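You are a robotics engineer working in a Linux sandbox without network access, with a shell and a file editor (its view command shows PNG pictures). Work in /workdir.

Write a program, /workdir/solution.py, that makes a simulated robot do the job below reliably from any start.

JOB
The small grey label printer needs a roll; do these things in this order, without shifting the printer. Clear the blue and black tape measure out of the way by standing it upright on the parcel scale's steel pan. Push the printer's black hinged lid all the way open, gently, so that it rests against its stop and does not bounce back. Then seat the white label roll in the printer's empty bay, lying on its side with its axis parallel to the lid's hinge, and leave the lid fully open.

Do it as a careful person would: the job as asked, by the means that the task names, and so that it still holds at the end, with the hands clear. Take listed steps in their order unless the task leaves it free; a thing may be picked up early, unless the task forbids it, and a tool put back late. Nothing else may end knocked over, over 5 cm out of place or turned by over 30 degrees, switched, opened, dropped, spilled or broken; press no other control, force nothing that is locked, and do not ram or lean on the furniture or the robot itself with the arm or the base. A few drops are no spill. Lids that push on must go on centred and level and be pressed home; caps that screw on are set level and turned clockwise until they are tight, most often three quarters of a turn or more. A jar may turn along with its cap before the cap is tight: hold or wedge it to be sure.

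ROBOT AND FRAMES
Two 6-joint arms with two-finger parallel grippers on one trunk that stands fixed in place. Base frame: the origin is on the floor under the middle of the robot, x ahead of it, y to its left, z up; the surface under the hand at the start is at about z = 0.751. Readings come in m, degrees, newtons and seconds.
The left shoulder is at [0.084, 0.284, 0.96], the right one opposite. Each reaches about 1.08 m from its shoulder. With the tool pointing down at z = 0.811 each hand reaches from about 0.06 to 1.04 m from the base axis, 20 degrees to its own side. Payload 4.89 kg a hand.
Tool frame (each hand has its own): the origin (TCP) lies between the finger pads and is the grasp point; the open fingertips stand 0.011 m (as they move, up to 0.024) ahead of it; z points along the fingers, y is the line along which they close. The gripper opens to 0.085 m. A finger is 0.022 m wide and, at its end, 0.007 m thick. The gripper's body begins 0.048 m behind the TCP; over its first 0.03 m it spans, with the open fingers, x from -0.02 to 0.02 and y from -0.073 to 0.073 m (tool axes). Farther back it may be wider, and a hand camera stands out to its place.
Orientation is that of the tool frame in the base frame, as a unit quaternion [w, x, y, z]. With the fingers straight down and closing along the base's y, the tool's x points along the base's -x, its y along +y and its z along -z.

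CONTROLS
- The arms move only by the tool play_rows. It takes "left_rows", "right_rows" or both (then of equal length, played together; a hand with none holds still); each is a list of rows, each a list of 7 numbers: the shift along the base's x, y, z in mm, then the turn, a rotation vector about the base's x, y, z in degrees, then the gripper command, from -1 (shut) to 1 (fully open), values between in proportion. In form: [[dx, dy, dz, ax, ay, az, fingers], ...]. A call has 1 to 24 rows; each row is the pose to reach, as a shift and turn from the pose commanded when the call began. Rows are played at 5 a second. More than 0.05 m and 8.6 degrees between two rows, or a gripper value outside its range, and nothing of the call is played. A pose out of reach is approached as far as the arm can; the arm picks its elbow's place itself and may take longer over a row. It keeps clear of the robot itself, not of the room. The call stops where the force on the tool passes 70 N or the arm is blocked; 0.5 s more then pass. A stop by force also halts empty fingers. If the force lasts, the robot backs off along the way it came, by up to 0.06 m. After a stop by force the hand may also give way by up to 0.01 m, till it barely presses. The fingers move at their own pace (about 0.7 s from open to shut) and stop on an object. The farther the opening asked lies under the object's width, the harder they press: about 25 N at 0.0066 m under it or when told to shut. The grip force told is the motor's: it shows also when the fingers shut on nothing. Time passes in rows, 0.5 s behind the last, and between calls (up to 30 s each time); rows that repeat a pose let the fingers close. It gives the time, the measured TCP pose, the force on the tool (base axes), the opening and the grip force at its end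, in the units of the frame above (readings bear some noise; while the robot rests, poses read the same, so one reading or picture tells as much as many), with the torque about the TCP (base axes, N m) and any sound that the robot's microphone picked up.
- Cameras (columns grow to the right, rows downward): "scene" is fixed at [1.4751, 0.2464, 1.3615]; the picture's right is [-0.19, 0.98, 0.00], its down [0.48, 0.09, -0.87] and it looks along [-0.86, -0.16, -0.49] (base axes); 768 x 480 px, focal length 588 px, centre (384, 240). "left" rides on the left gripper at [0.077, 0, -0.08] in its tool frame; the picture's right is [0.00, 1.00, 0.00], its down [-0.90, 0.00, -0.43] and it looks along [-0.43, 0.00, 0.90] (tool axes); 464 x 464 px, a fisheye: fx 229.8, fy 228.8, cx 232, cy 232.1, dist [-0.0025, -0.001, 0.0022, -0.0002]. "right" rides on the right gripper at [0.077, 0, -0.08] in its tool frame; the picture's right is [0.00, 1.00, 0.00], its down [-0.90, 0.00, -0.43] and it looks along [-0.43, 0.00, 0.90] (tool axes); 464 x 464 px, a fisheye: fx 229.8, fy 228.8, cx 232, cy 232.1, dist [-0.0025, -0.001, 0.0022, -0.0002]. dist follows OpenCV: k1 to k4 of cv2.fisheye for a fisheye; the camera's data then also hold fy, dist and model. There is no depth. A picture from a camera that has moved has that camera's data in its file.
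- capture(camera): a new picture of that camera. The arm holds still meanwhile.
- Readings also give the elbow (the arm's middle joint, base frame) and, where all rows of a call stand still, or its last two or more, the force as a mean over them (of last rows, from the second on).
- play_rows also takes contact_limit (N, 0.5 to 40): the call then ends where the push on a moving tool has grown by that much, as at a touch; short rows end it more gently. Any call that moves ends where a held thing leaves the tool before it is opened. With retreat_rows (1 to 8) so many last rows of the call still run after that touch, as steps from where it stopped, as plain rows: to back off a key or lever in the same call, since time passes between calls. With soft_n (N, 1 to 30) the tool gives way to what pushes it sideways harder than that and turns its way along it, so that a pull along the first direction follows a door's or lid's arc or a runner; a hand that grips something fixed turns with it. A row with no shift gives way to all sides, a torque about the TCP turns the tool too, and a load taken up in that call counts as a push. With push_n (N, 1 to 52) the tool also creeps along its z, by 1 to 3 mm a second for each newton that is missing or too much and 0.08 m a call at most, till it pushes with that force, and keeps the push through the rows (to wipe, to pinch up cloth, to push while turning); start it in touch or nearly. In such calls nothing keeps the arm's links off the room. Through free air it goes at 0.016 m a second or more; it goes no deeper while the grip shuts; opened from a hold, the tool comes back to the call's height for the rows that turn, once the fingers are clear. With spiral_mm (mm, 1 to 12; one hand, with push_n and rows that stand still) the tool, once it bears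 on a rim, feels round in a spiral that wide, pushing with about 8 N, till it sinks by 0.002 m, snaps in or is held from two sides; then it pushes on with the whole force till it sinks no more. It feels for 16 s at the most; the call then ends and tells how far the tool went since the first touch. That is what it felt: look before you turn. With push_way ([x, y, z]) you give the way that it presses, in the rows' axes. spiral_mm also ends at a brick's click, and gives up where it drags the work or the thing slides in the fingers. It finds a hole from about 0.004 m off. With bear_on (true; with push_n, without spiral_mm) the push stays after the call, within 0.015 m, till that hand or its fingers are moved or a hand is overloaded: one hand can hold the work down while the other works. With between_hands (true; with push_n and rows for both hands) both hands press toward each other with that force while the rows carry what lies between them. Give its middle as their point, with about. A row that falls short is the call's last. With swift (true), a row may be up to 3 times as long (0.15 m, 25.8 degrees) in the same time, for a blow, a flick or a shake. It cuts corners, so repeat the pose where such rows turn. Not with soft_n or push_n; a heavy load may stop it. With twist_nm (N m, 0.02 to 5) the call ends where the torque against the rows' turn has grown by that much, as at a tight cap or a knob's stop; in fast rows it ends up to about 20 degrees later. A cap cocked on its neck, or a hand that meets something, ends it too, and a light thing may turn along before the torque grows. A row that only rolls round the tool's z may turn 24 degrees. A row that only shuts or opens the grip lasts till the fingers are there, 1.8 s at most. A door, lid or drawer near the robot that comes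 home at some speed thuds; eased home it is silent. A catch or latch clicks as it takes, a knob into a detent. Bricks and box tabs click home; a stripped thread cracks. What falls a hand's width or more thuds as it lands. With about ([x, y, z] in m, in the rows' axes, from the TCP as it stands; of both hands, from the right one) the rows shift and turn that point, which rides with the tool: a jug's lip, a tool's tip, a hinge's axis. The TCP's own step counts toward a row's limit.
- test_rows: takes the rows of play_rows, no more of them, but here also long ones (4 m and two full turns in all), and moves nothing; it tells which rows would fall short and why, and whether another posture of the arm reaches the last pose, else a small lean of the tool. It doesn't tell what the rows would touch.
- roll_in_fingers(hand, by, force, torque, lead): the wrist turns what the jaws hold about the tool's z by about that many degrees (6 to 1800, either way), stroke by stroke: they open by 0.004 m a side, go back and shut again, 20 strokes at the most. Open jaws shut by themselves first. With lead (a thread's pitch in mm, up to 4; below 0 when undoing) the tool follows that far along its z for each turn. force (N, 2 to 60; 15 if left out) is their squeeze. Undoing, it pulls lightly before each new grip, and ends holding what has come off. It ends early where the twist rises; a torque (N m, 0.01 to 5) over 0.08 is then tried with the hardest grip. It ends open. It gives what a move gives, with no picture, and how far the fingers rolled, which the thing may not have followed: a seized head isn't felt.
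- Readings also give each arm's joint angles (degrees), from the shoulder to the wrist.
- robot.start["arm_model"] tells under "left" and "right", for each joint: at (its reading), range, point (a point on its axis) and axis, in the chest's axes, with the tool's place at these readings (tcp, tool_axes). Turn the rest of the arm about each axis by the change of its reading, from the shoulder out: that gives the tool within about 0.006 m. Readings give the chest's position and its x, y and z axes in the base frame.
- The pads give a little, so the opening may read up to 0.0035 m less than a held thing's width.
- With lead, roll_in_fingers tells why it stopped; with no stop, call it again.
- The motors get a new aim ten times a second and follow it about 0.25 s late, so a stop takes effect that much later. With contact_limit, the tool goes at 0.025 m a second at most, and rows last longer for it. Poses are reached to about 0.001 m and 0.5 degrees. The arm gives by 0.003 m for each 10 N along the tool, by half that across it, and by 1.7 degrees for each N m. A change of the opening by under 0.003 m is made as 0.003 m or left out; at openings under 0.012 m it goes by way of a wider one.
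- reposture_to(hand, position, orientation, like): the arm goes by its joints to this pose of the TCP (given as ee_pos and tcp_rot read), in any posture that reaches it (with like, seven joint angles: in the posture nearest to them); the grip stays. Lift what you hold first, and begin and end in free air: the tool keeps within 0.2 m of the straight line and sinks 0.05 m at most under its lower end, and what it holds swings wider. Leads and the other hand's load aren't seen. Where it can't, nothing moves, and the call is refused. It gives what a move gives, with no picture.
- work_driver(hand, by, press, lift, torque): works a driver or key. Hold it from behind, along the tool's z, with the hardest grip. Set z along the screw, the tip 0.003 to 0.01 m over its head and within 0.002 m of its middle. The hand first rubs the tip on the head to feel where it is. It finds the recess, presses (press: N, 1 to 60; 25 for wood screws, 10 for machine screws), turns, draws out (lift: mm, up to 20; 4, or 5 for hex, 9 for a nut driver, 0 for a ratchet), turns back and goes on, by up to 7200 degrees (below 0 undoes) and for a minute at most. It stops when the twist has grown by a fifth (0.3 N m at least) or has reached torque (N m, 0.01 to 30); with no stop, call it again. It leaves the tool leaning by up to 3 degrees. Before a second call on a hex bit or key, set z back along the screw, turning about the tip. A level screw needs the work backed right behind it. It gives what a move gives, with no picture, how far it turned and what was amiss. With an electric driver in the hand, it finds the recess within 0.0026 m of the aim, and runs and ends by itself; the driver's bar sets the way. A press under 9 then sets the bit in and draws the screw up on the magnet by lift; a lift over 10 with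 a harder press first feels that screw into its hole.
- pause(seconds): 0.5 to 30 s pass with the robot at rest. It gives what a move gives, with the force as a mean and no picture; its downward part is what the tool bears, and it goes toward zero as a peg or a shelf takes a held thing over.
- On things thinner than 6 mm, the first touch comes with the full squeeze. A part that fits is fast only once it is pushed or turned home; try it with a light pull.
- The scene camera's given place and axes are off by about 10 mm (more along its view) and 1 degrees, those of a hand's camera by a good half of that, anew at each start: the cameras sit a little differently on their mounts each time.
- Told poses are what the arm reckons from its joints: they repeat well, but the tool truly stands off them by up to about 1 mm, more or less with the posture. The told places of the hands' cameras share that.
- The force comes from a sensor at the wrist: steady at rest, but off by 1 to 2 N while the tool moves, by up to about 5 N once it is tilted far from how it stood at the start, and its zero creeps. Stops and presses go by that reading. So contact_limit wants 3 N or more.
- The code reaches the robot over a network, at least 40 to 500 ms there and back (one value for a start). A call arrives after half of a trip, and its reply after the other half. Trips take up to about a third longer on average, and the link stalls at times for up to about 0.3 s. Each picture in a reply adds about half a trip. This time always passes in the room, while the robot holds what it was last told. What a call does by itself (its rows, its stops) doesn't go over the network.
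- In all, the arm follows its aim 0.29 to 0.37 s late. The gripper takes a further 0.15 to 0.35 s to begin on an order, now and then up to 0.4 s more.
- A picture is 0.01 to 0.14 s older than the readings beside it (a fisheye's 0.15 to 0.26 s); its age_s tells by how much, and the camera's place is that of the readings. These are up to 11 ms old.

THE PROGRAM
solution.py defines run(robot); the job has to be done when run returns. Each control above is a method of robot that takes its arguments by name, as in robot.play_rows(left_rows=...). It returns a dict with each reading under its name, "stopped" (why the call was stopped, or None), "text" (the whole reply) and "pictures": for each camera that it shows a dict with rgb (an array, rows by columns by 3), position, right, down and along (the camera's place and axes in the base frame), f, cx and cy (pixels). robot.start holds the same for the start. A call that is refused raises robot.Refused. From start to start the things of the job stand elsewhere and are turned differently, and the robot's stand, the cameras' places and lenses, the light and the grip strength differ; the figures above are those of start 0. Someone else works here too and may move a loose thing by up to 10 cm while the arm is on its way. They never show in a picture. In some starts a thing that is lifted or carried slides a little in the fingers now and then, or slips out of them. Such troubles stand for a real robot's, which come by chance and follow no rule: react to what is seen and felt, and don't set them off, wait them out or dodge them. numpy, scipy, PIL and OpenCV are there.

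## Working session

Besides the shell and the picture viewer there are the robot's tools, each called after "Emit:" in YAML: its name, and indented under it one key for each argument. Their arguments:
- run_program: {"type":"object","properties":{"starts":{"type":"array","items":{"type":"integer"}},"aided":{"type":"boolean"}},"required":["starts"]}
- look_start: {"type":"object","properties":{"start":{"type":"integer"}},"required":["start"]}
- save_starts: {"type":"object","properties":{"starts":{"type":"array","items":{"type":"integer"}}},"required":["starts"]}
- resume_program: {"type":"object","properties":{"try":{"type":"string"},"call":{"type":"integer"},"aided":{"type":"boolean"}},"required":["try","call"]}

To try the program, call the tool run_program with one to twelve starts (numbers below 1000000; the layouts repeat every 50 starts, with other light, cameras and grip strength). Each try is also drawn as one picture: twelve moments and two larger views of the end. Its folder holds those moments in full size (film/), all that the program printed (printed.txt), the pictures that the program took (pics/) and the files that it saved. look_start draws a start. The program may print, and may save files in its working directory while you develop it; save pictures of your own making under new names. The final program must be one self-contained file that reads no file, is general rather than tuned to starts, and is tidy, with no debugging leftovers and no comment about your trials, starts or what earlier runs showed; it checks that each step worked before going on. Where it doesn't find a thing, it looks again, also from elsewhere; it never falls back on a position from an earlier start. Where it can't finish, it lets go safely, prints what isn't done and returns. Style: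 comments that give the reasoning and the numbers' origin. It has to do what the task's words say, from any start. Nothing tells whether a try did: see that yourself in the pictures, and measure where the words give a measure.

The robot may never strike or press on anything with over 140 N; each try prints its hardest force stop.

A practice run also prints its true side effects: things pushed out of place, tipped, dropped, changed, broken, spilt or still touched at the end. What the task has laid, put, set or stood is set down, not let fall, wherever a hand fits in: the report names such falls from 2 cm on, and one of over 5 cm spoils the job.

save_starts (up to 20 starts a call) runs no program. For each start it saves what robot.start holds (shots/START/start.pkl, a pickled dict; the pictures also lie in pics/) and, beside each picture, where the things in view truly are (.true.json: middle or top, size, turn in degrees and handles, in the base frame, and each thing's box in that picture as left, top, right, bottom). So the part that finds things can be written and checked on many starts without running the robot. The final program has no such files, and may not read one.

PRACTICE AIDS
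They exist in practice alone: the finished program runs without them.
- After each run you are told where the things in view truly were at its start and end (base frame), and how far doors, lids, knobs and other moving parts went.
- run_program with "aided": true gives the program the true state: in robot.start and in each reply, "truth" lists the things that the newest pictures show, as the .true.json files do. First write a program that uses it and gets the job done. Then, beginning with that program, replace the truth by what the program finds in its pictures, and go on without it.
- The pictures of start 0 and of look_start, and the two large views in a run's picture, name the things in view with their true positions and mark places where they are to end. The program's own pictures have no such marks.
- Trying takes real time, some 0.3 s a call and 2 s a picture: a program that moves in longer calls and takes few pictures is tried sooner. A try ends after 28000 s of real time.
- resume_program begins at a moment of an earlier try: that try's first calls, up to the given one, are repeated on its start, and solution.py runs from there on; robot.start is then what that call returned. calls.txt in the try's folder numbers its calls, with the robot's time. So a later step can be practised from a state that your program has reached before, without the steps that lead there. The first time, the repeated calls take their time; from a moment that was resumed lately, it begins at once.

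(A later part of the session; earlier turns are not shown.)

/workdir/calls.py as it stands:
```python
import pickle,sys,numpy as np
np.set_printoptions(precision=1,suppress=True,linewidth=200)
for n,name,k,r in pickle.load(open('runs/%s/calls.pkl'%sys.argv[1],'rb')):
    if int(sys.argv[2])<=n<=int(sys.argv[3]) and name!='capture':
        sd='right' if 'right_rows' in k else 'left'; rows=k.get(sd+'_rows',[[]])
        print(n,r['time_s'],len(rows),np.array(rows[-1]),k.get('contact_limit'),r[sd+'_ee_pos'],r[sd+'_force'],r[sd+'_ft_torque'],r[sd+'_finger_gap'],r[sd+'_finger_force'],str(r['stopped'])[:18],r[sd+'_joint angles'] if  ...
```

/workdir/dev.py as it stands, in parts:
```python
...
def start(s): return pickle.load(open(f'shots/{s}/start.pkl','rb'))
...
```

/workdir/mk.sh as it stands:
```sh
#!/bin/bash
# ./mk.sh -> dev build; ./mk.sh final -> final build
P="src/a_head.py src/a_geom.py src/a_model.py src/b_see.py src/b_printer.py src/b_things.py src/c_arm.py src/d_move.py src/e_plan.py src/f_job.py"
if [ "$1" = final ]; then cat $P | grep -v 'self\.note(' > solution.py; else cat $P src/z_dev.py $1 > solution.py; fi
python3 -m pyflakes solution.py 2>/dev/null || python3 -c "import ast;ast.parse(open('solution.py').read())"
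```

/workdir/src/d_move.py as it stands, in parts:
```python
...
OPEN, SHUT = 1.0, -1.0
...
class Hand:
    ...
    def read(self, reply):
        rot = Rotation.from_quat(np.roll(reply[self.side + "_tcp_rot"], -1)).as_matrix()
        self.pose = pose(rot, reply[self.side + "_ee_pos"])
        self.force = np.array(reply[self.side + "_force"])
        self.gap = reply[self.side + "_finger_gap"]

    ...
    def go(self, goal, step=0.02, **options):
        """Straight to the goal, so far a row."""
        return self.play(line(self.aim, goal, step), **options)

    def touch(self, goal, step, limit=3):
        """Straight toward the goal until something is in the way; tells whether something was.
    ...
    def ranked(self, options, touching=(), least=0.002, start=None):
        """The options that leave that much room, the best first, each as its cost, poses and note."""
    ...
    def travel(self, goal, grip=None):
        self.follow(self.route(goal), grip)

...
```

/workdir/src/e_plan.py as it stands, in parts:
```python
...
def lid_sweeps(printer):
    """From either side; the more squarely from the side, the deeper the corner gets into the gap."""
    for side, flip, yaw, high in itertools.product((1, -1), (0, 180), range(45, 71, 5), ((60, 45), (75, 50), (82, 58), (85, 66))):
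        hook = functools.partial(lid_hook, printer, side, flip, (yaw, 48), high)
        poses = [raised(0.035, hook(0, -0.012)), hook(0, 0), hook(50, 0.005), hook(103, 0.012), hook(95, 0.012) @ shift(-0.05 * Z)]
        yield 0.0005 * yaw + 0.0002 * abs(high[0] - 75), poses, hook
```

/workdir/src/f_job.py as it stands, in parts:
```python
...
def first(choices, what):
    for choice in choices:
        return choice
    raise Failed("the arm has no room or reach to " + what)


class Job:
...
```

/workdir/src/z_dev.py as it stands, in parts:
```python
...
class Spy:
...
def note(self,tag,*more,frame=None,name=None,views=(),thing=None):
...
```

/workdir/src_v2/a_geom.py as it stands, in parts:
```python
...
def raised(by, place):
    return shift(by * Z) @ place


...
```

Emit:
run_program:
  starts: [1,18,14,20]
  aided: true

```text
start 1: the program ran to its end; ended at 339 s after 129 calls; force stops 0; side effects: none; picture: runs/025_start1/film.png
truly, at the start (base frame, m): tape measure middle [0.872, 0.262, 0.899], turned -88.0 degrees; scale platter top [0.83, -0.07, 0.802], turned -88.0 degrees; printer lid middle [0.871, 0.262, 0.86], turned to -0.0 degrees (shut 0.0, open 100.0); label roll middle [0.457, -0.162, 0.781], turned 20.0 degrees; bench lamp switch middle [0.489, 0.485, 1.135], turned to 8.0 degrees (shut -8.0, open 8.0); daylight lamp box middle [0.547, -0.291, 0.854], turned -88.0 degrees; print button middle [0.756, 0.303, 0.869], slid to -0.0 (shut 0.0, open 0.003); printer switch middle [0.759, 0.213, 0.869], turned to -8.0 degrees (shut -8.0, open 8.0); short carton flap middle [0.8, -0.337, 1.039], turned to 120.0 degrees (shut 0.0, open 120.0); tare button middle [0.668, -0.138, 0.79], slid to -0.0 (shut 0.0, open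 0.003); scale switch middle [0.671, -0.203, 0.79], turned to 8.0 degrees (shut -8.0, open 8.0)
truly, at the end (base frame, m): tape measure middle [0.829, -0.068, 0.836], turned -167.0 degrees; scale platter top [0.83, -0.07, 0.802], turned -88.0 degrees; printer lid middle [0.944, 0.264, 0.92], turned to 100.0 degrees (shut 0.0, open 100.0); label roll middle [0.867, 0.263, 0.8], turned 92.0 degrees; bench lamp switch middle [0.489, 0.485, 1.135], turned to 8.0 degrees (shut -8.0, open 8.0); long carton flap middle [0.662, -0.607, 1.043], turned to 120.0 degrees (shut 0.0, open 120.0); daylight lamp box middle [0.55, -0.426, 0.854], turned -83.0 degrees; daylight lamp box middle [0.558, -0.56, 0.854], turned -92.0 degrees
truly, parts that move: printer lid turns from 0 (shut) to 100 (open) degrees: -0 at the start, -0 to 100 on the way, 100 at the end; bench lamp switch turns from -8 (shut) to 8 (open) degrees: 8 at the start, 8 to 8 on the way, 8 at the end; print button slides from 0 (shut) to 3 (open) mm: -0 at the start, -0 to -0 on the way, -0 at the end; printer switch turns from -8 (shut) to 8 (open) degrees: -8 at the start, -8 to -8 on the way, -8 at the end; short carton flap turns from 0 (shut) to 120 (open) degrees: 120 at the start, 120 to 120 on the way, 120 at the end; tare button slides from 0 (shut) to 3 (open) mm: -0 at the start, -0 to -0 on the way, -0 at the end; scale switch turns from -8 (shut) to 8 (open) degrees: 8 at the start, 8 to 8 on the way, 8 at the end; long carton flap turns from 0 (shut) to 120 (open) degrees: 120 at the start, 120 to 120 on the way, 120 at the end

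start 18: the program ran to its end; ended at 296 s after 112 calls; force stops 0; side effects: none; picture: runs/025_start18/film.png
truly, at the start (base frame, m): tape measure middle [0.89, 0.088, 0.9], turned -95.0 degrees; scale platter top [0.806, -0.235, 0.803], turned -95.0 degrees; printer lid middle [0.889, 0.088, 0.861], turned to -0.0 degrees (shut 0.0, open 100.0); label roll middle [0.477, -0.08, 0.782], turned 11.0 degrees; daylight lamp box middle [0.497, -0.418, 0.855], turned -95.0 degrees; short carton flap middle [0.742, -0.496, 1.039], turned to 120.0 degrees (shut 0.0, open 120.0); tare button middle [0.637, -0.282, 0.791], slid to -0.0 (shut 0.0, open 0.003); scale switch middle [0.631, -0.347, 0.791], turned to 8.0 degrees (shut -8.0, open 8.0); print button middle [0.78, 0.144, 0.869], slid to -0.0 (shut 0.0, open 0.003); cleaning rag middle [0.404, 0.255, 0.744], its own corners [[0.269, 0.314, 0.743], [0.27, 0.31, 0.745], [0.53, 0.322, 0.745], [0.53, 0.324, 0.743]], 52% lying open
truly, at the end (base frame, m): tape measure middle [0.757, -0.23, 0.837], turned 164.0 degrees; scale platter top [0.806, -0.235, 0.803], turned -95.0 degrees; printer lid middle [0.962, 0.082, 0.921], turned to 100.0 degrees (shut 0.0, open 100.0); label roll middle [0.885, 0.092, 0.801], turned 85.0 degrees; long carton flap middle [0.57, -0.746, 1.044], turned to 120.0 degrees (shut 0.0, open 120.0); short carton flap middle [0.742, -0.496, 1.039], turned to 120.0 degrees (shut 0.0, open 120.0); daylight lamp box middle [0.482, -0.552, 0.855], turned -90.0 degrees; daylight lamp box middle [0.497, -0.418, 0.855], turned -95.0 degrees; daylight lamp box middle [0.473, -0.687, 0.855], turned -99.0 degrees
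truly, parts that move: printer lid turns from 0 (shut) to 100 (open) degrees: -0 at the start, -0 to 100 on the way, 100 at the end; short carton flap turns from 0 (shut) to 120 (open) degrees: 120 at the start, 120 to 120 on the way, 120 at the end; tare button slides from 0 (shut) to 3 (open) mm: -0 at the start, -0 to -0 on the way, -0 at the end; scale switch turns from -8 (shut) to 8 (open) degrees: 8 at the start, 8 to 8 on the way, 8 at the end; print button slides from 0 (shut) to 3 (open) mm: -0 at the start, -0 to -0 on the way, -0 at the end; long carton flap turns from 0 (shut) to 120 (open) degrees: 120 at the start, 120 to 120 on the way, 120 at the end; printer switch turns from -8 (shut) to 8 (open) degrees: -8 at the start, -8 to -8 on the way, -8 at the end; long carton flap turns from 0 (shut) to 120 (open) degrees: 120 at the start, 120 to 120 on the way, 120 at the end

start 14: the program ran to its end; ended at 405 s after 155 calls; force stops 0; side effects: none; picture: runs/025_start14/film.png
truly, at the start (base frame, m): tape measure middle [0.846, 0.19, 0.907], turned -88.0 degrees; scale platter top [0.802, -0.158, 0.811], turned -88.0 degrees; printer lid middle [0.845, 0.19, 0.869], turned to -0.0 degrees (shut 0.0, open 100.0); label roll middle [0.261, -0.136, 0.79], turned 163.0 degrees; bench lamp switch middle [0.464, 0.414, 1.143], turned to 8.0 degrees (shut -8.0, open 8.0); tare button middle [0.64, -0.225, 0.798], slid to -0.0 (shut 0.0, open 0.003); daylight lamp box middle [0.52, -0.362, 0.863], turned -88.0 degrees; short carton flap middle [0.773, -0.409, 1.047], turned to 120.0 degrees (shut 0.0, open 120.0); scale switch middle [0.642, -0.29, 0.798], turned to 8.0 degrees (shut -8.0, open 8.0); printer switch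 middle [0.733, 0.141, 0.877], turned to -8.0 degrees (shut -8.0, open 8.0); parcel scale middle [0.772, -0.159, 0.782], turned -88.0 degrees; print button middle [0.73, 0.23, 0.877], slid to -0.0 (shut 0.0, open 0.003)
truly, at the end (base frame, m): tape measure middle [0.802, -0.155, 0.844], turned -168.0 degrees; scale platter top [0.802, -0.158, 0.811], turned -88.0 degrees; printer lid middle [0.922, 0.208, 0.929], turned to 100.0 degrees (shut 0.0, open 100.0); label roll middle [0.845, 0.203, 0.809], turned -84.0 degrees; bench lamp switch middle [0.464, 0.414, 1.143], turned to 8.0 degrees (shut -8.0, open 8.0); long carton flap middle [0.634, -0.679, 1.052], turned to 120.0 degrees (shut 0.0, open 120.0); daylight lamp box middle [0.523, -0.497, 0.863], turned -83.0 degrees; short carton flap middle [0.773, -0.409, 1.047], turned to 120.0 degrees (shut 0.0, open 120.0); daylight lamp box middle [0.52, -0.362, 0.863], turned -88.0 degrees; daylight lamp box middle [0.531, -0.632, 0.863], turned -92.0 degrees
truly, parts that move: printer lid turns from 0 (shut) to 100 (open) degrees: -0 at the start, -0 to 100 on the way, 100 at the end; bench lamp switch turns from -8 (shut) to 8 (open) degrees: 8 at the start, 8 to 8 on the way, 8 at the end; tare button slides from 0 (shut) to 3 (open) mm: -0 at the start, -0 to -0 on the way, -0 at the end; short carton flap turns from 0 (shut) to 120 (open) degrees: 120 at the start, 120 to 120 on the way, 120 at the end; scale switch turns from -8 (shut) to 8 (open) degrees: 8 at the start, 8 to 8 on the way, 8 at the end; printer switch turns from -8 (shut) to 8 (open) degrees: -8 at the start, -8 to -8 on the way, -8 at the end; print button slides from 0 (shut) to 3 (open) mm: -0 at the start, -0 to -0 on the way,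 -0 at the end; long carton flap turns from 0 (shut) to 120 (open) degrees: 120 at the start, 120 to 120 on the way, 120 at the end

start 20: the program ran to its end; ended at 308 s after 117 calls; force stops 0; side effects: none; picture: runs/025_start20/film.png
truly, at the start (base frame, m): tape measure middle [0.887, 0.256, 0.915], turned -84.0 degrees; scale platter top [0.828, -0.011, 0.818], turned 6.0 degrees; printer lid middle [0.886, 0.256, 0.876], turned to -0.0 degrees (shut 0.0, open 100.0); label roll middle [0.422, -0.168, 0.797], turned -1.0 degrees; bench lamp switch middle [0.49, 0.453, 1.151], turned to 8.0 degrees (shut -8.0, open 8.0); daylight lamp box middle [0.599, -0.317, 0.87], turned -84.0 degrees; print button middle [0.768, 0.289, 0.885], slid to -0.0 (shut 0.0, open 0.003)
truly, at the end (base frame, m): tape measure middle [0.824, -0.01, 0.852], turned -134.0 degrees; scale platter top [0.828, -0.011, 0.818], turned 6.0 degrees; printer lid middle [0.959, 0.263, 0.936], turned to 100.0 degrees (shut 0.0, open 100.0); label roll middle [0.882, 0.255, 0.816], turned -84.0 degrees; long carton flap middle [0.735, -0.625, 1.059], turned to 120.0 degrees (shut 0.0, open 120.0); daylight lamp box middle [0.611, -0.451, 0.87], turned -79.0 degrees; daylight lamp box middle [0.628, -0.585, 0.87], turned -88.0 degrees
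truly, parts that move: printer lid turns from 0 (shut) to 100 (open) degrees: -0 at the start, -0 to 100 on the way, 100 at the end; bench lamp switch turns from -8 (shut) to 8 (open) degrees: 8 at the start, 8 to 8 on the way, 8 at the end; print button slides from 0 (shut) to 3 (open) mm: -0 at the start, -0 to -0 on the way, -0 at the end; long carton flap turns from 0 (shut) to 120 (open) degrees: 120 at the start, 120 to 120 on the way, 120 at the end; printer switch turns from -8 (shut) to 8 (open) degrees: -8 at the start, -8 to -8 on the way, -8 at the end; tare button slides from 0 (shut) to 3 (open) mm: -0 at the start, -0 to -0 on the way, -0 at the end; scale switch turns from -8 (shut) to 8 (open) degrees: 8 at the start, 8 to 8 on the way, 8 at the end; short carton flap turns from 0 (shut) to 120 (open) degrees: 120 at the start, 120 to 120 on the way, 120 at the end
```

```bash
cd /workdir && python3 brief.py 025; tail -n +19 runs/025_start14/notes.txt | cut -c1-170;  tail -n +22 runs/025_start1/notes.txt | cut -c1-170
```

```text
1 #16pan0 #28near err[3, 0, 0, 1] down7 tilt12 ajar2.6/0.9N in2.4 stop100.0 seat-1 bay[1.73 0.57] END 339s  100 0 [ 0 -1 0 ] [0 0 0 ] 
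      #95 the load has slipped out of the fingers
14 down-0 tilt21 ajar2.6/1.5N in1.5 stop103.5 in3.5 stop100.0 seat0 bay[1.27 1.71] END 405s  100 0 [ 4 15 0 ] [2 2 0 ] 
      #120 the load has slipped out of the fingers
18 down1 tilt21 ajar2.6/1.4N in1.8 stop100.5 seat0 bay[0.88 1.6 ] END 296s  100 0 [1 0 0 ] [0 0 0 ] 
20 #16pan0 down-0 tilt21 ajar2.6/1.6N in1.3 stop100.5 seat1 bay[1.09 1.58] END 308s  100 0 [1 0 0 ] [1 0 0 ] 
#58 171s entry lid 2.6 [-1.  0.  0.] [0. 1. 0.] F [-0.5 -3.3 -1.7] gap 0.0851 0.0015 [1 0] [45 48 75 50]
#61 184s arc None lid 74.5 [ 4. 15.  0.] [2. 2. 0.] F [ 0.2 -1.6 -0.1] gap 0.0851
#79 212s stop lid 74.5 [ 4. 15.  0.] [2. 2. 0.] F [ 0.2 -1.1  0. ] gap 0.0851 103.5
#83 0s check err at rib [ 0.  -1.1  0.1] 0.05 lid 74.5 59 75.5
#87 231s entry lid 74.5 [ 4. 15.  0.] [2. 2. 0.] F [-0.5 -2.1 -1.2] gap 0.0851 0.0035 [1 0] [45 48 75 50]
#89 238s arc None lid 95.2 [ 4. 15.  0.] [2. 2. 0.] F [ 0.4 -1.3 -0.5] gap 0.0851
#100 255s stop lid 100.0 [ 4. 15.  0.] [2. 2. 0.] F [-2.7 -0.7 -0.5] gap 0.0851 100.0
#104 0s check err at rib [ 0.  -1.1  0.1] 0.05 lid 100.0 57 101.0
#106 0s glimpse roll at [-0.684 -0.267 -0.078] up [0. 0. 1.] merit [1.72] err [-0.1 -0.3  0.1] 0.5 tilt 0
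#111 0s found roll at [-0.685 -0.267 -0.078] up [0. 0. 1.] merit [1.66 2.18 2.04] err [1.  0.1 0.1] -0.6 tilt 0
#113 0s near roll at [-0.686 -0.266 -0.078] up [0. 0. 1.] merit [2.02] err [2.  0.1 0.1] -0.3 tilt 0
#116 293s grip lid 100.0 [ 4. 15.  0.] [2. 2. 0.] F [0.2 0.8 0.8] gap 0.0794 18.0
   #118 ['stopped in row 15 (left hand): the held thing left the tool']
#120 305s TROUBLE the load has slipped out of the fingers lid 100.0 [ 4. 15.  0.] [2. 2. 0.] F [-0.  -0.2 -0.8] gap 0.0847
#122 0s glimpse roll at [-0.412 -0.147 -0.078] up [0. 0. 1.] merit [1.69] err [ 0.5 -1.3  0.1] -1.3 tilt 10
#126 0s found roll at [-0.412 -0.147 -0.078] up [0. 0. 1.] merit [1.67 1.56 1.93] err [ 0.6 -1.3  0.1] 0.4 tilt 10
#129 0s near roll at [-0.413 -0.148 -0.078] up [0. 0. 1.] merit [1.73] err [ 1.2 -0.9  0.1] 0.4 tilt 10
#132 336s grip lid 100.0 [ 4. 15.  0.] [2. 2. 0.] F [-1.1 -0.3 -0.8] gap 0.0791 18.0
#136 348s seat lid 100.0 [ 4. 15.  0.] [2. 2. 0.] F [-0.8 -0.5 -5.5] gap 0.0791 0.0001
#141 0s check err at rib [ 0.  -1.1  0.1] 0.05 lid 100.0 60 99.5
#144 0s check err at rib [ 0.  -1.1  0.1] 0.05 lid 100.0 57 100.5
#144 0s bay roll at [-0.067  0.004 -0.058] up [-0.  0.  1.] merit [1.27 1.71] err [ 0.3 -1.3  1.2] 0.4 tilt 3 [0.0041 0.0013 0.001 ]
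#146 0s check err at rib [ 0.  -1.1  0.1] 0.05 lid 100.0 56 100.0
#148 0s glimpse tape at [-0.151 -0.347 -0.025] up [0. 0. 1.] merit [2.33] err [ 2.5  0.4 -0.5] -1.1 tilt 1
#153 0s found tape at [-0.151 -0.347 -0.025] up [0. 0. 1.] merit [2.3  2.29 2.16] err [ 2.1  0.5 -0.5] -0.9 tilt 1
#155 405s end lid 100.0 [ 4. 15.  0.] [2. 2. 0.] F [-0.4  0.9 -0.5] gap 0.0836
#75 197s stop lid 100.0 [ 0. -1.  0.] [0. 0. 0.] F [-4.7  0.2  2. ] gap 0.0852 100.0
#79 0s check err at rib [ 0.3 -1.   0.1] 0.31 lid 100.0 60 102.0
#81 0s glimpse roll at [-0.492 -0.409 -0.078] up [0. 0. 1.] merit [1.55] err [-1.4 -0.4  0.1] 3.3 tilt 0
#86 0s found roll at [-0.49  -0.408 -0.078] up [0. 0. 1.] merit [1.42 1.72 1.77] err [ 0.1 -0.4  0.1] -0.1 tilt 0
#88 0s near roll at [-0.491 -0.409 -0.078] up [0. 0. 1.] merit [1.88] err [-0.5 -0.7  0.1] -0.2 tilt 0
#91 237s grip lid 100.0 [ 0. -1.  0.] [0. 0. 0.] F [-0.4 -0.1  0.2] gap 0.0796 12.0
   #93 ['stopped in row 9 (left hand): the held thing left the tool']
#95 247s TROUBLE the load has slipped out of the fingers lid 100.0 [ 0. -1.  0.] [0. 0. 0.] F [-0.6 -0.1 -0.5] gap 0.0852
#97 0s glimpse roll at [-0.391 -0.323 -0.078] up [0. 0. 1.] merit [1.46] err [ 0.2 -0.8  0.1] -0.1 tilt 19
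#102 0s found roll at [-0.391 -0.323 -0.078] up [0. 0. 1.] merit [1.46 1.68 1.73] err [-0.3 -0.9  0.1] 0.0 tilt 19
#104 0s near roll at [-0.392 -0.323 -0.078] up [0. 0. 1.] merit [1.9] err [-0.6 -0.6  0.1] -0.3 tilt 19
#107 275s grip lid 100.0 [ 0. -1.  0.] [0. 0. 0.] F [-0.2 -0.3  0. ] gap 0.0796 6.0
#111 287s seat lid 100.0 [ 0. -1.  0.] [0. 0. 0.] F [-0.3  0.1 -4. ] gap 0.0792 -0.0008
#116 0s check err at rib [ 0.3 -1.   0.1] 0.31 lid 100.0 60 101.5
#119 0s check err at rib [ 0.3 -1.   0.1] 0.31 lid 100.0 60 101.0
#119 0s bay roll at [-0.066  0.    -0.055] up [-0. -0.  1.] merit [1.73 0.57] err [-2.2  0.5  3.8] -1.0 tilt 5 [0.0004 0.0004 0.0036]
#121 0s check err at rib [ 0.3 -1.   0.1] 0.31 lid 100.0 60 101.5
#123 0s glimpse tape at [-0.117 -0.328 -0.023] up [0. 0. 1.] merit [2.2] err [1.6 0.9 0.1] 0.4 tilt 1
#128 0s found tape at [-0.117 -0.328 -0.023] up [0. 0. 1.] merit [2.16 2.04 2.38] err [1.5 1.2 0.1] 1.2 tilt 1
#129 339s end lid 100.0 [ 0. -1.  0.] [0. 0. 0.] F [-0.  -0.1 -0.3] gap 0.0836
```

```bash
cd /workdir && python3 calls.py 025_start14 53 62 | cut -c1-200; python3 calls.py 024_start14 53 62 | cut -c1-200; sed -n 57,61p runs/025_start14/calls.txt | cut -c1-150
cat > mkreplay.py <<'E'
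import pickle,sys
run,a,b,step=sys.argv[1],int(sys.argv[2]),int(sys.argv[3]),int(sys.argv[4])
C=[k for n,name,k,r in pickle.load(open('runs/%s/calls.pkl'%run,'rb')) if a<=n<=b]
open('solution.py','w').write('''import numpy as np
from scipy.spatial.transform import Rotation as R
C=%r
def run(robot):
    p0=None
    for k in C:
        rows=np.array(k['left_rows']); base=np.zeros(7)
        for i in range(0,len(rows),%d):
            part=rows[i:i+%d]
            new=[[*(r[:3]-base[:3]),*(R.from_rotvec(r[3:6],degrees=True)*R.from_rotvec(base[3:6],degrees=True).inv()).as_rotvec(degrees=True),r[6]] for r in part]; base=part[-1]
            r=robot.play_rows(left_rows=np.array(new).tolist(),contact_limit=10)
            T={t['name']:t for t in r['truth']}; t=T.get('printer lid')
            if t:
                p0=np.array(t['pivot']) if p0 is None else p0
                print(t['now'],((t['pivot']-p0)*1000).round(),r['left_force'],r['left_ft_torque'],r['left_finger_gap'],file=open('notes.txt','a'))
            robot.capture(camera='left')
'''%(C,step,step))
E
python3 mkreplay.py 025_start14 59 61 2
```

```text
53 158.3 2 [ 0.   0.  21.   0.   0.   0.   0.7] None [0.7832, 0.1847, 0.9219] [0.4, -0.6, -0.4] [0.05, 0.06, 0.18] 0.0749 0.1 None 
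54 162.1 12 [ 19.1 -69.5  15.5  38.3   7.6  -7.5   1. ] None [0.8018, 0.1157, 0.9372] [-0.5, -2.4, -1.4] [0.33, -0.12, 0.28] 0.0851 0.0 None 
55 163.6 2 [  0.   -0.  -34.4  -0.2   0.1  -0.1   1. ] None [0.8022, 0.1154, 0.9028] [-0.5, -2.2, -1.2] [0.31, -0.1, 0.28] 0.0851 0.0 None 
56 164.8 1 [-0.3  8.   0.   0.   0.   0.   1. ] None [0.802, 0.1231, 0.9033] [-0.1, -2.8, -1.3] [0.38, -0.08, 0.33] 0.0851 0.0 None 
57 169.0 17 [-0.3  8.   0.   0.   0.   0.   1. ] 3.0 [0.8016, 0.1292, 0.9029] [-0.1, -3.3, -1.8] [0.32, -0.11, 0.3] 0.0851 0.1 stopped in row 17  
58 170.9 5 [-0.3  2.5 -0.1 -0.1  0.  -0.1  1. ] 3.5 [0.8016, 0.1292, 0.9028] [-0.4, -3.3, -1.7] [0.33, -0.11, 0.29] 0.0851 0.6 stopped in row 5 ( 
59 172.1 1 [-0.2 -0.  -0.  -0.1  0.  -0.1  1. ] 6 [0.8016, 0.1292, 0.9027] [-0.1, -2.5, -1.8] [0.33, -0.1, 0.3] 0.0851 0.3 None 
60 177.9 24 [ 52.6 -14.8  80.7  19.6  20.3 -26.9   1. ] 6 [0.8538, 0.1131, 0.9837] [0.7, -6.6, -1.9] [0.11, -0.07, 0.42] 0.0851 0.3 None 
61 183.7 24 [ 80.8 -15.4  29.2  12.2   5.2 -39.5   1. ] 6 [0.9345, 0.0994, 1.0127] [0.3, -1.6, -0.1] [0.11, 0.06, 0.36] 0.0851 0.0 None 
62 185.0 1 [] None [0.9345, 0.0994, 1.013] [0.6, -1.5, 0.1] [0.09, 0.09, 0.35] 0.0851 0.0 None 
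53 156.2 2 [ 0.   0.  21.   0.   0.   0.   0.7] None [0.7829, 0.1857, 0.9218] [0.0, -0.9, -0.3] [0.07, 0.01, 0.19] 0.0749 0.1 None 
54 160.0 12 [ 19.1 -69.5  15.5  38.3   7.5  -7.5   1. ] None [0.8021, 0.1154, 0.9376] [-0.6, -1.9, -0.6] [0.24, -0.08, 0.24] 0.0851 0.0 None 
55 161.5 2 [ -0.4   0.2 -34.7   0.1   0.   -0.2   1. ] None [0.802, 0.1163, 0.9029] [-0.4, -2.3, -1.3] [0.34, -0.1, 0.29] 0.0851 0.0 None 
56 162.7 1 [-0.3  8.   0.  -0.  -0.   0.   1. ] None [0.8015, 0.1236, 0.903] [-0.5, -2.6, -1.4] [0.39, -0.12, 0.31] 0.0851 0.0 None 
57 166.6 16 [-0.3  8.   0.   0.  -0.   0.   1. ] 3.0 [0.8013, 0.1291, 0.9029] [-0.2, -3.2, -1.5] [0.32, -0.08, 0.3] 0.0851 0.3 stopped in row 15  
58 168.4 6 [-0.1  2.5 -0.   0.2  0.  -0.2  1. ] 3.5 [0.8013, 0.1293, 0.9027] [-0.2, -3.7, -1.6] [0.3, -0.08, 0.31] 0.0851 0.4 stopped in row 5 ( 
59 169.6 1 [-0.  -0.   0.2  0.4  0.1  0.   1. ] 6 [0.8014, 0.129, 0.9027] [-0.3, -3.1, -1.4] [0.33, -0.14, 0.28] 0.0851 0.3 None 
60 175.5 24 [ 52.6 -14.8  80.7  19.6  20.3 -26.9   1. ] 6 [0.8538, 0.1144, 0.9838] [-0.4, -2.8, -2.2] [0.28, -0.11, 0.28] 0.0851 0.6 None 
61 181.3 24 [ 80.8 -15.4  29.2  12.2   5.2 -39.5   1. ] 6 [0.935, 0.0989, 1.0128] [0.5, -1.6, -0.4] [0.13, 0.04, 0.36] 0.0851 0.1 None 
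62 182.6 1 [] None [0.935, 0.0988, 1.0129] [0.3, -1.3, -0.2] [0.09, 0.04, 0.32] 0.0851 0.0 None 
57 169.0 s play_rows
58 170.9 s play_rows
59 172.1 s play_rows
60 177.9 s play_rows
61 183.7 s play_rows
```

Emit:
resume_program:
  try: "025_start14"
  call: 58
  aided: true

```text
start 14: the program ran to its end; ended at 218 s after 50 calls; force stops 0; side effects: none; picture: runs/026_start14/film.png
truly, at the start (base frame, m): tape measure middle [0.846, 0.19, 0.907], turned -88.0 degrees; scale platter top [0.802, -0.158, 0.811], turned -88.0 degrees; printer lid middle [0.845, 0.19, 0.869], turned to -0.0 degrees (shut 0.0, open 100.0); label roll middle [0.261, -0.136, 0.79], turned 163.0 degrees; bench lamp switch middle [0.464, 0.414, 1.143], turned to 8.0 degrees (shut -8.0, open 8.0); tare button middle [0.64, -0.225, 0.798], slid to -0.0 (shut 0.0, open 0.003); daylight lamp box middle [0.52, -0.362, 0.863], turned -88.0 degrees; short carton flap middle [0.773, -0.409, 1.047], turned to 120.0 degrees (shut 0.0, open 120.0); scale switch middle [0.642, -0.29, 0.798], turned to 8.0 degrees (shut -8.0, open 8.0); printer switch middle [0.733, 0.141, 0.877], turned to -8.0 degrees (shut -8.0, open 8.0); parcel scale middle [0.772, -0.159, 0.782], turned -88.0 degrees; print button middle [0.73, 0.23, 0.877], slid to -0.0 (shut 0.0, open 0.003)
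truly, at the end (base frame, m): tape measure middle [0.802, -0.155, 0.844], turned -168.0 degrees; scale platter top [0.802, -0.158, 0.811], turned -88.0 degrees; printer lid middle [0.912, 0.193, 0.93], turned to 94.5 degrees (shut 0.0, open 100.0); label roll middle [0.261, -0.136, 0.79], turned 163.0 degrees; label roll bay top [0.84, 0.19, 0.769], turned -88.0 degrees; printer switch middle [0.733, 0.141, 0.877], turned to -8.0 degrees (shut -8.0, open 8.0); label printer middle [0.763, 0.187, 0.813], turned -88.0 degrees; print button middle [0.73, 0.231, 0.877], slid to -0.0 (shut 0.0, open 0.003); long carton flap middle [1.041, -0.204, 0.998], turned to -0.2 degrees (shut 0.0, open 120.0); long carton flap middle [0.634, -0.679, 1.052], turned to 120.0 degrees (shut 0.0, open 120.0); long carton flap middle [1.16, -0.199, 0.998], turned to -0.2 degrees (shut 0.0, open 120.0); parcel scale middle [0.772, -0.159, 0.782], turned -88.0 degrees; daylight lamp box middle [0.523, -0.497, 0.863], turned -83.0 degrees; packed carton middle [1.101, -0.202, 0.874], turned -88.0 degrees; label printer plug middle [0.778, 0.425, 0.823], turned 2.0 degrees; short carton flap middle [0.773, -0.409, 1.047], turned to 120.0 degrees (shut 0.0, open 120.0)
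truly, parts that move: printer lid turns from 0 (shut) to 100 (open) degrees: -0 at the start, -0 to 94.5 on the way, 94.5 at the end; bench lamp switch turns from -8 (shut) to 8 (open) degrees: 8 at the start, 8 to 8 on the way, 8 at the end; tare button slides from 0 (shut) to 3 (open) mm: -0 at the start, -0 to -0 on the way, -0 at the end; short carton flap turns from 0 (shut) to 120 (open) degrees: 120 at the start, 120 to 120 on the way, 120 at the end; scale switch turns from -8 (shut) to 8 (open) degrees: 8 at the start, 8 to 8 on the way, 8 at the end; printer switch turns from -8 (shut) to 8 (open) degrees: -8 at the start, -8 to -8 on the way, -8 at the end; print button slides from 0 (shut) to 3 (open) mm: -0 at the start, -0 to -0 on the way, -0 at the end; long carton flap turns from 0 (shut) to 120 (open) degrees: 120 at the start, 120 to 120 on the way, 120 at the end
```

```bash
cd /workdir && cat runs/026_start14/notes.txt; python3 - <<'E'
import glob,cv2,numpy as np
fs=sorted(f for f in glob.glob('runs/026_start14/pics/*left.png'))[-25:]
print(len(fs))
t=[cv2.resize(cv2.imread(fs[i])[130:430],None,fx=1,fy=1) for i in (0,2,5,8,11,14,17,20,24)]
t=[(255*(x/255)**0.7).astype(np.uint8) for x in t]
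cv2.imwrite('m.png',np.vstack([np.hstack(t[i:i+3]) for i in (0,3,6)]))
E
```

```text
2.6 [0. 0. 0.] [-0.1, -2.5, -1.8] [0.33, -0.1, 0.3] 0.0851
4.5 [0. 0. 0.] [-0.3, -3.3, -2.4] [0.42, -0.1, 0.32] 0.0851
8.2 [0. 0. 0.] [0.2, -3.0, -2.3] [0.35, -0.11, 0.31] 0.0851
12.4 [0. 0. 0.] [1.6, -6.0, -2.4] [0.22, -0.2, 0.33] 0.0851
16.0 [0. 0. 0.] [-1.6, -4.1, -2.4] [0.32, -0.12, 0.25] 0.0851
20.1 [0. 0. 0.] [-0.6, -4.9, -2.4] [0.2, -0.16, 0.24] 0.0851
23.9 [0. 0. 0.] [-0.9, -5.2, -1.8] [0.21, -0.07, 0.31] 0.0851
28.1 [0. 0. 0.] [0.2, -5.1, -2.3] [0.25, -0.11, 0.33] 0.0851
32.1 [0. 0. 0.] [-1.9, -3.4, -1.9] [0.25, -0.14, 0.22] 0.0851
36.2 [0. 0. 0.] [-0.5, -3.9, -1.9] [0.26, -0.09, 0.3] 0.0851
40.3 [0. 0. 0.] [-1.1, -3.8, -1.9] [0.33, -0.14, 0.29] 0.0851
44.4 [0. 0. 0.] [-1.2, -3.7, -1.8] [0.31, -0.14, 0.27] 0.0851
48.8 [0. 0. 0.] [-1.1, -3.4, -1.9] [0.28, -0.13, 0.26] 0.0851
53.1 [0. 0. 0.] [-1.1, -3.2, -1.5] [0.25, -0.08, 0.3] 0.0851
57.2 [0. 0. 0.] [-0.8, -2.7, -1.7] [0.25, -0.11, 0.28] 0.0851
61.0 [0. 0. 0.] [-1.2, -2.5, -1.4] [0.23, -0.11, 0.27] 0.0851
64.7 [0. 0. 0.] [-0.6, -2.5, -1.2] [0.19, -0.06, 0.32] 0.0851
69.0 [0. 0. 0.] [-0.5, -2.3, -1.1] [0.18, -0.04, 0.3] 0.0851
72.3 [0. 0. 0.] [-0.6, -2.0, -0.2] [0.16, 0.01, 0.32] 0.0851
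76.1 [0. 0. 0.] [-0.2, -1.8, -0.9] [0.19, -0.02, 0.34] 0.0851
79.5 [0. 0. 0.] [-0.1, -1.9, -0.9] [0.15, 0.01, 0.34] 0.0851
83.4 [0. 0. 0.] [-0.1, -2.5, -0.2] [0.17, 0.06, 0.41] 0.0851
87.1 [0. 0. 0.] [-0.3, -2.1, 0.2] [0.13, 0.07, 0.37] 0.0851
90.9 [0. 0. 0.] [0.0, -1.2, 0.1] [0.04, 0.09, 0.3] 0.0851
94.4 [0. 0. 0.] [0.3, -1.3, -0.2] [0.07, 0.07, 0.32] 0.0851
25
```

View /workdir/m.png

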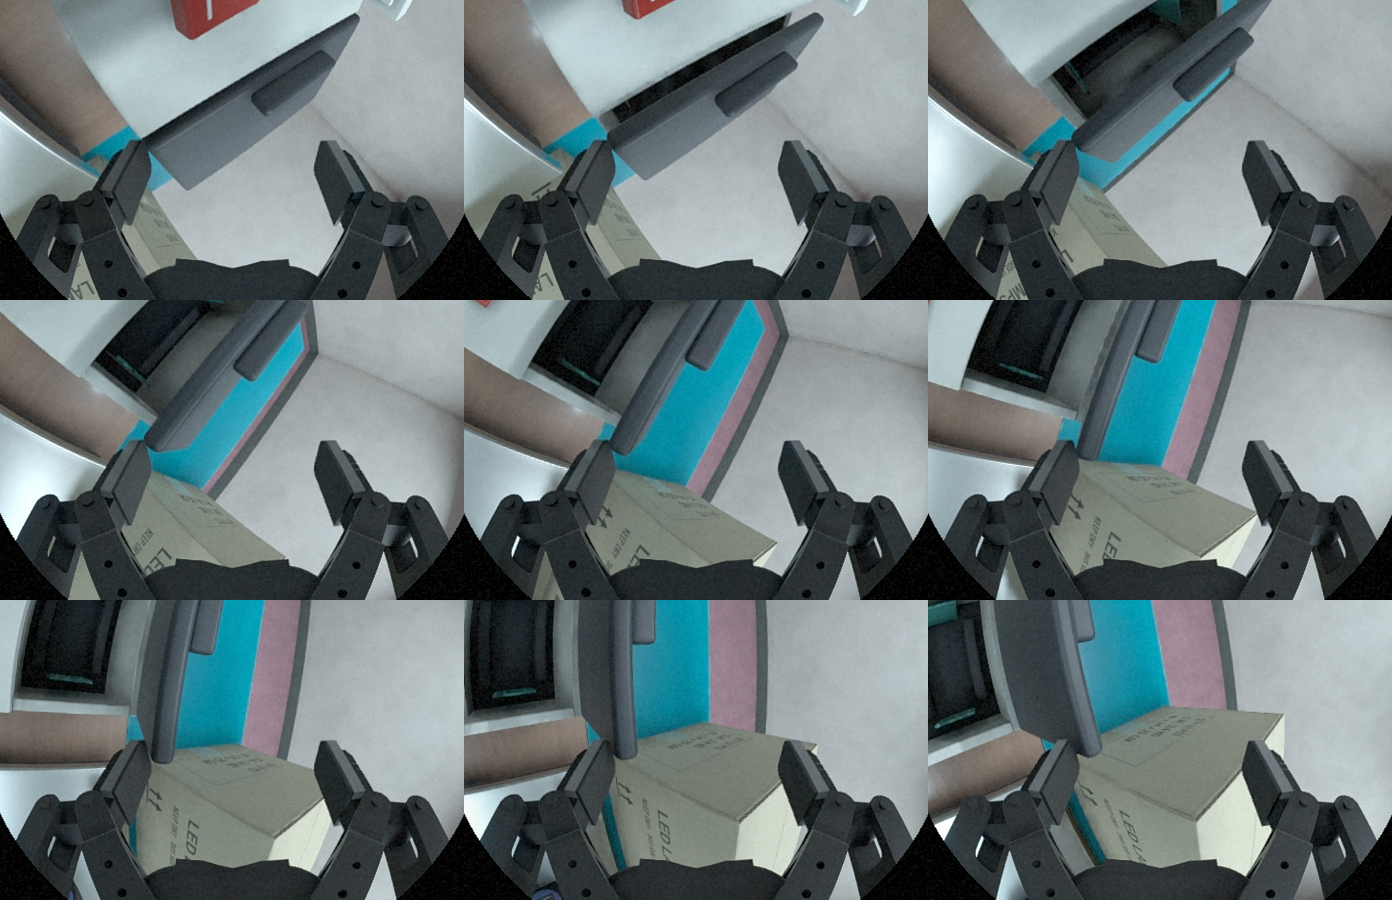

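```bash
cd /workdir && for f in runs/02[345]*/notes.txt; do echo -n "$(grep survey $f | tail -1 | sed 's/.*rib //; s/ lid.*//') | $(grep ' touch ' $f | head -1 | awk '{print $(NF-1),$NF}') | $(grep ' entry ' $f | head -1| sed 's/.*gap [0-9.]* //; s/ \[.*//')"; echo; done | tr -s ' '
cat > mkresume.py <<'E'
import pickle,sys,os,numpy as np,dev
run,call,body=sys.argv[1],int(sys.argv[2]),sys.argv[3]
L=[l for l in pickle.load(open('runs/%s/log.pkl'%run,'rb')) if l['n']<=call][-1]
st=dev.start(int(run.split('start')[1])%50)
D=dict(L=L,arm_model=st['arm_model'])
open('/tmp/res.py','w').write('''
D=pickle.loads(%r)
def run(robot):
    robot.start.setdefault('arm_model',D['arm_model']); L=D['L']
    spy=Spy(robot); spy.T={**L['truth'],**spy.T}; spy.F=L['F']; spy.p0=np.array(L['truth']['printer lid']['pivot']); spy.c0=np.array(L['truth']['print button']['centre'])
    job=spy.job=Job(spy); room=job.room
    job.hand=job.hands[L['camera']=='right']; q=job.quirks[L['camera']]; q.mount=L['mount']; q.white=L['white']
    room.printer,room.bench,room.pan,room.things=L['printer'],L['bench'],L['pan'],L['things']
    try: body(job,job.hand,room,spy)
    finally: pickle.dump(spy.log,open('log.pkl','wb')); pickle.dump(spy.calls,open('calls.pkl','wb'))
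'''%pickle.dumps(D)+open(body).read())
os.system('./mk.sh /tmp/res.py')
E
cat > b1.py <<'E'
def body(job,hand,room,spy):
    printer=room.printer
    _, _, hook = first(hand.ranked(lid_sweeps(printer), ("printer", "lid")), "lift the lid")
    hand.travel(raised(0.035, hook(1.3, -0.012)), OPEN)
    hand.go(hook(1.3,-0.012))
    for a in (1.8,1.3,0.8,0.3,-0.2,-0.7,1.8,1.3,0.8,0.3,-0.2):
        hand.go(hook(a, -0.004)); hand.touch(hook(a, 0.006), 0.0005)
        e=(hand.pose-hook(a,0))[:3,3]@printer[:3,:3]
        job.note('probe',a,e*1000)
        hand.go(hook(a,-0.004)); hand.aim=hand.pose
E
python3 mkresume.py 025_start14 53 b1.py
```

```text
[0.6 0.3 0.4] 0.17 | -0.0012 12.0 | 0.0027
[-0.6 0.4 -1. ] -0.14 | -0.0002 12.0 | 0.0021
[0.2 0.1 0.1] 0.11 | 0.0002 18.0761 | 0.0022
[ 0.2 0.3 -0.3] 0.22 | 0.0012 24.2265 | 0.0017
[-0.5 0.1 0. ] -0.01 | -0.0009 12.0 | 0.003
[-0.5 0.3 0. ] 0.2 | 0.0005 21.1955 | 0.0016
[ 0.2 -1.4 0.4] -0.19 | -0.0002 12.0 | 0.0029
[ 0.7 0.5 -0.5] -0.05 | 0.0005 18.0761 | 0.0009
[-0.6 -0.6 -1. ] -0.0 | 0.0012 21.1955 | 0.0017
[ 0.2 -0.3 0.4] 0.24 | 0.0004 21.1955 | 0.0016
[ 0.3 0.6 -1.1] 0.03 | 0.0005 12.0 | 0.0031
[-0.3 -0.6 1. ] -0.12 | 0.0004 21.1955 | 0.0022
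[ 0.3 -0.1 -1.2] 0.07 | | 
[-0.9 0.2 0.1] 0.01 | 0.0001 27.2579 | 0.0016
[-0.1 -0.5 0.4] -0.05 | 0.0001 27.2579 | 0.0013
[-0.2 -0. -1.7] 0.23 | 0.0014 18.0761 | 0.0023
[ 0.2 -1.2 0.6] -0.18 | -0.0005 12.0 | 0.0024
[-0.6 -0.5 -1. ] 0.04 | 0.0011 21.1955 | 0.0015
[ 0.3 -0.3 0.2] 0.26 | 0.0006 21.1955 | 0.0018
[-0.2 -0.6 0.7] -0.07 | 0.0004 21.1955 | 0.0013
```

Emit:
resume_program:
  try: "025_start14"
  call: 53
  aided: true

```text
start 14: the program ran to its end; ended at 257 s after 46 calls; force stops 0; side effects: printer lid was not taken as far as it goes; picture: runs/027_start14/film.png
truly, at the start (base frame, m): tape measure middle [0.846, 0.19, 0.907], turned -88.0 degrees; scale platter top [0.802, -0.158, 0.811], turned -88.0 degrees; printer lid middle [0.845, 0.19, 0.869], turned to -0.0 degrees (shut 0.0, open 100.0); label roll middle [0.261, -0.136, 0.79], turned 163.0 degrees; bench lamp switch middle [0.464, 0.414, 1.143], turned to 8.0 degrees (shut -8.0, open 8.0); tare button middle [0.64, -0.225, 0.798], slid to -0.0 (shut 0.0, open 0.003); daylight lamp box middle [0.52, -0.362, 0.863], turned -88.0 degrees; short carton flap middle [0.773, -0.409, 1.047], turned to 120.0 degrees (shut 0.0, open 120.0); scale switch middle [0.642, -0.29, 0.798], turned to 8.0 degrees (shut -8.0, open 8.0); printer switch middle [0.733, 0.141, 0.877], turned to -8.0 degrees (shut -8.0, open 8.0); parcel scale middle [0.772, -0.159, 0.782], turned -88.0 degrees; print button middle [0.73, 0.23, 0.877], slid to -0.0 (shut 0.0, open 0.003)
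truly, at the end (base frame, m): tape measure middle [0.802, -0.155, 0.844], turned -168.0 degrees; scale platter top [0.802, -0.158, 0.811], turned -88.0 degrees; printer lid middle [0.845, 0.19, 0.871], turned to 2.6 degrees (shut 0.0, open 100.0); label roll middle [0.261, -0.136, 0.79], turned 163.0 degrees; printer switch middle [0.733, 0.141, 0.877], turned to -8.0 degrees (shut -8.0, open 8.0); label printer middle [0.763, 0.187, 0.813], turned -88.0 degrees; print button middle [0.73, 0.231, 0.877], slid to -0.0 (shut 0.0, open 0.003); label printer cord middle [0.798, 0.337, 0.761]; label printer plug middle [0.778, 0.425, 0.823], turned 2.0 degrees; parcel scale middle [0.772, -0.159, 0.782], turned -88.0 degrees; long carton flap middle [0.634, -0.679, 1.052], turned to 120.0 degrees (shut 0.0, open 120.0); daylight lamp box middle [0.523, -0.497, 0.863], turned -83.0 degrees; tare button middle [0.64, -0.225, 0.798], slid to -0.0 (shut 0.0, open 0.003); short carton flap middle [0.773, -0.409, 1.047], turned to 120.0 degrees (shut 0.0, open 120.0); daylight lamp box middle [0.52, -0.362, 0.863], turned -88.0 degrees; daylight lamp box middle [0.531, -0.632, 0.863], turned -92.0 degrees
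truly, parts that move: printer lid turns from 0 (shut) to 100 (open) degrees: -0 at the start, -0 to 3.4 on the way, 2.6 at the end; bench lamp switch turns from -8 (shut) to 8 (open) degrees: 8 at the start, 8 to 8 on the way, 8 at the end; tare button slides from 0 (shut) to 3 (open) mm: -0 at the start, -0 to -0 on the way, -0 at the end; short carton flap turns from 0 (shut) to 120 (open) degrees: 120 at the start, 120 to 120 on the way, 120 at the end; scale switch turns from -8 (shut) to 8 (open) degrees: 8 at the start, 8 to 8 on the way, 8 at the end; printer switch turns from -8 (shut) to 8 (open) degrees: -8 at the start, -8 to -8 on the way, -8 at the end; print button slides from 0 (shut) to 3 (open) mm: -0 at the start, -0 to -0 on the way, -0 at the end; long carton flap turns from 0 (shut) to 120 (open) degrees: 120 at the start, 120 to 120 on the way, 120 at the end
```

```bash
cd /workdir && cat runs/027*/notes.txt | cut -c1-150
```

```text
#5 171s probe lid 2.6 [-1.  0.  0.] [0. 1. 0.] F [-0.9 -3.3 -1.7] gap 0.0851 1.8 [ 0.1703  1.937  -0.5955]
#9 180s probe lid 2.7 [-1.  0.  0.] [0. 1. 0.] F [-0.8 -3.1 -1.6] gap 0.0851 1.3 [0.1589 2.2368 0.0654]
#13 189s probe lid 2.6 [-1.  0.  0.] [0. 1. 0.] F [-0.3 -2.8 -1.3] gap 0.0851 0.8 [0.1463 2.7365 0.3261]
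#17 197s probe lid 2.6 [-1.  0.  0.] [0. 1. 0.] F [ 0.8 -3.2 -0.1] gap 0.0851 0.3 [0.0649 1.5372 0.3864]
#21 205s probe lid 2.6 [-1.  0.  0.] [0. 1. 0.] F [-0.2 -3.1 -1. ] gap 0.0851 -0.2 [0.3211 1.6265 1.1464]
#25 213s probe lid 2.6 [-1.  0.  0.] [0. 1. 0.] F [-0.4 -3.8 -1.7] gap 0.0851 -0.7 [-0.7728  0.5627 -0.3941]
#29 222s probe lid 2.7 [-1.  0.  0.] [0. 1. 0.] F [-1.1 -2.8 -1.1] gap 0.0851 1.8 [-0.0402  1.6443  0.1045]
#33 230s probe lid 2.6 [-1.  0.  0.] [0. 1. 0.] F [-0.3 -3.1 -1.4] gap 0.0851 1.3 [-0.4442  2.1582  0.0654]
#37 239s probe lid 2.8 [-1.  0.  0.] [0. 1. 0.] F [-0.5 -3.4 -1.4] gap 0.0851 0.8 [0.3497 2.8293 0.2261]
#41 247s probe lid 2.6 [-1.  0.  0.] [0. 1. 0.] F [-0.2 -2.7 -1. ] gap 0.0851 0.3 [-0.0173  2.0405  0.7864]
#45 255s probe lid 2.6 [-1.  0.  0.] [0. 1. 0.] F [-0.3 -3.7 -1.6] gap 0.0851 -0.2 [-0.3104  0.7484  0.4464]
```

```bash
cd /workdir && grep -h "touch\|rocked\|let go" runs/024_start10/notes.txt | cut -c1-130; python3 calls.py 024_start10 50 56 | cut -c1-170; grep -h "rocked" runs/02[45]*/notes.txt | cut -c10-130
```

```text
#52 149s touch lid -0.0 [0. 0. 0.] [0. 0. 0.] F [-1.1  1.1  1.6] gap 0.0704 0.0005 18.0761
#55 154s rocked lid 0.7 [0. 1. 1.] [0. 0. 0.] F [-0.7  2.6 -4.2] gap 0.0604
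#56 157s let go lid -0.0 [0. 1. 0.] [0. 0. 0.] F [-0.  -0.4  0.7] gap 0.0748 4.9
#91 223s touch lid -0.0 [0. 1. 0.] [0. 0. 0.] F [-0.9  0.3  2.3] gap 0.0704 -0.0 18.0761
#94 229s rocked lid 3.1 [0. 2. 0.] [0. 0. 0.] F [-1.5  1.  -1.5] gap 0.0604
#95 231s let go lid 2.6 [0. 2. 0.] [0. 0. 0.] F [-0.4 -0.4  1.1] gap 0.0748 2.6
50 144.8 5 [ -0.1  -0.2 -21.3   0.1   0.1  -0.1   0.6] 4.0 [0.8918, 0.2661, 0.8998] [-0.8, 0.0, 0.2] [0.01, -0.07, 0.01] 0.0704 0.0 None 
51 147.5 15 [  0.    0.  -14.    0.   -0.   -0.    0.6] 3.0 [0.8916, 0.2663, 0.8938] [-0.1, 0.5, 1.2] [-0.07, 0.01, 0.02] 0.0704 0.0 stopped in row 11  
52 149.0 8 [ 0.  -0.7 -7.8  0.1  0.1 -0.2  0.6] 3.5 [0.8916, 0.2658, 0.8937] [-1.2, 1.0, 1.6] [-0.03, -0.12, 0.01] 0.0704 0.0 stopped in row 5 ( 
53 149.9 1 [ 0.  -0.2  2.7  0.1  0.1 -0.2  0.6] None [0.8916, 0.2655, 0.8959] [-1.0, -0.3, 0.2] [0.05, -0.14, 0.02] 0.0704 0.1 None 
54 152.0 4 [ 0.  0.  0.  0.  0.  0. -1.] None [0.8917, 0.266, 0.8966] [-1.1, 2.0, 3.3] [-0.77, -0.22, -0.03] 0.0604 43.9 None 
55 154.5 9 [ -3.4  -0.4   5.7   1.6 -13.9  -0.   -1. ] None [0.8881, 0.2657, 0.8975] [-1.0, 2.5, -4.2] [-0.16, 0.4, -0.22] 0.0604 43.6 None 
56 156.8 4 [0.  0.  0.  0.  0.  0.  0.7] None [0.8881, 0.2658, 0.8975] [0.0, -0.4, 0.7] [0.09, 0.06, 0.04] 0.0748 0.0 None 
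rocked lid 3.0 [0. 0. 0.] [1. 0. 0.] F [ 1.1  2.6 -1.5] gap 0.0604
rocked lid 0.7 [0. 1. 1.] [0. 0. 0.] F [-0.7  2.6 -4.2] gap 0.0604
rocked lid 3.1 [0. 2. 0.] [0. 0. 0.] F [-1.5  1.  -1.5] gap 0.0604
rocked lid 3.3 [0. 1. 0.] [0. 1. 0.] F [ 3.   0.9 -2.9] gap 0.0605
rocked lid 3.4 [0. 0. 0.] [0. 0. 0.] F [ 1.  -3.2 -2.7] gap 0.0604
rocked lid 3.1 [1. 1. 0.] [0. 1. 0.] F [ 0.9 -2.  -1. ] gap 0.0608
rocked lid 3.3 [1. 1. 0.] [1. 0. 0.] F [ 0.6 -1.8 -3. ] gap 0.0604
rocked lid 3.9 [-1. -1.  0.] [0. 0. 0.] F [ 2.5 -3.7 -2.7] gap 0.06
rocked lid 3.7 [ 0. -1.  0.] [0. 0. 0.] F [ 5.4 -2.4 -2.4] gap 0.0599
rocked lid 2.8 [0. 1. 0.] [0. 0. 0.] F [ 0.2 -0.  -0.4] gap 0.0605
rocked lid 2.9 [ 0. -1.  0.] [0. 0. 0.] F [-0.  -0.8 -1.5] gap 0.0608
rocked lid 3.4 [0. 1. 0.] [0. 1. 0.] F [ 2.2  0.3 -2. ] gap 0.0605
rocked lid 3.5 [1. 1. 0.] [0. 0. 0.] F [ 0.1 -2.2 -2.5] gap 0.0604
rocked lid 3.8 [1. 0. 0.] [1. 0. 0.] F [ 1.5  0.3 -3.9] gap 0.0604
```

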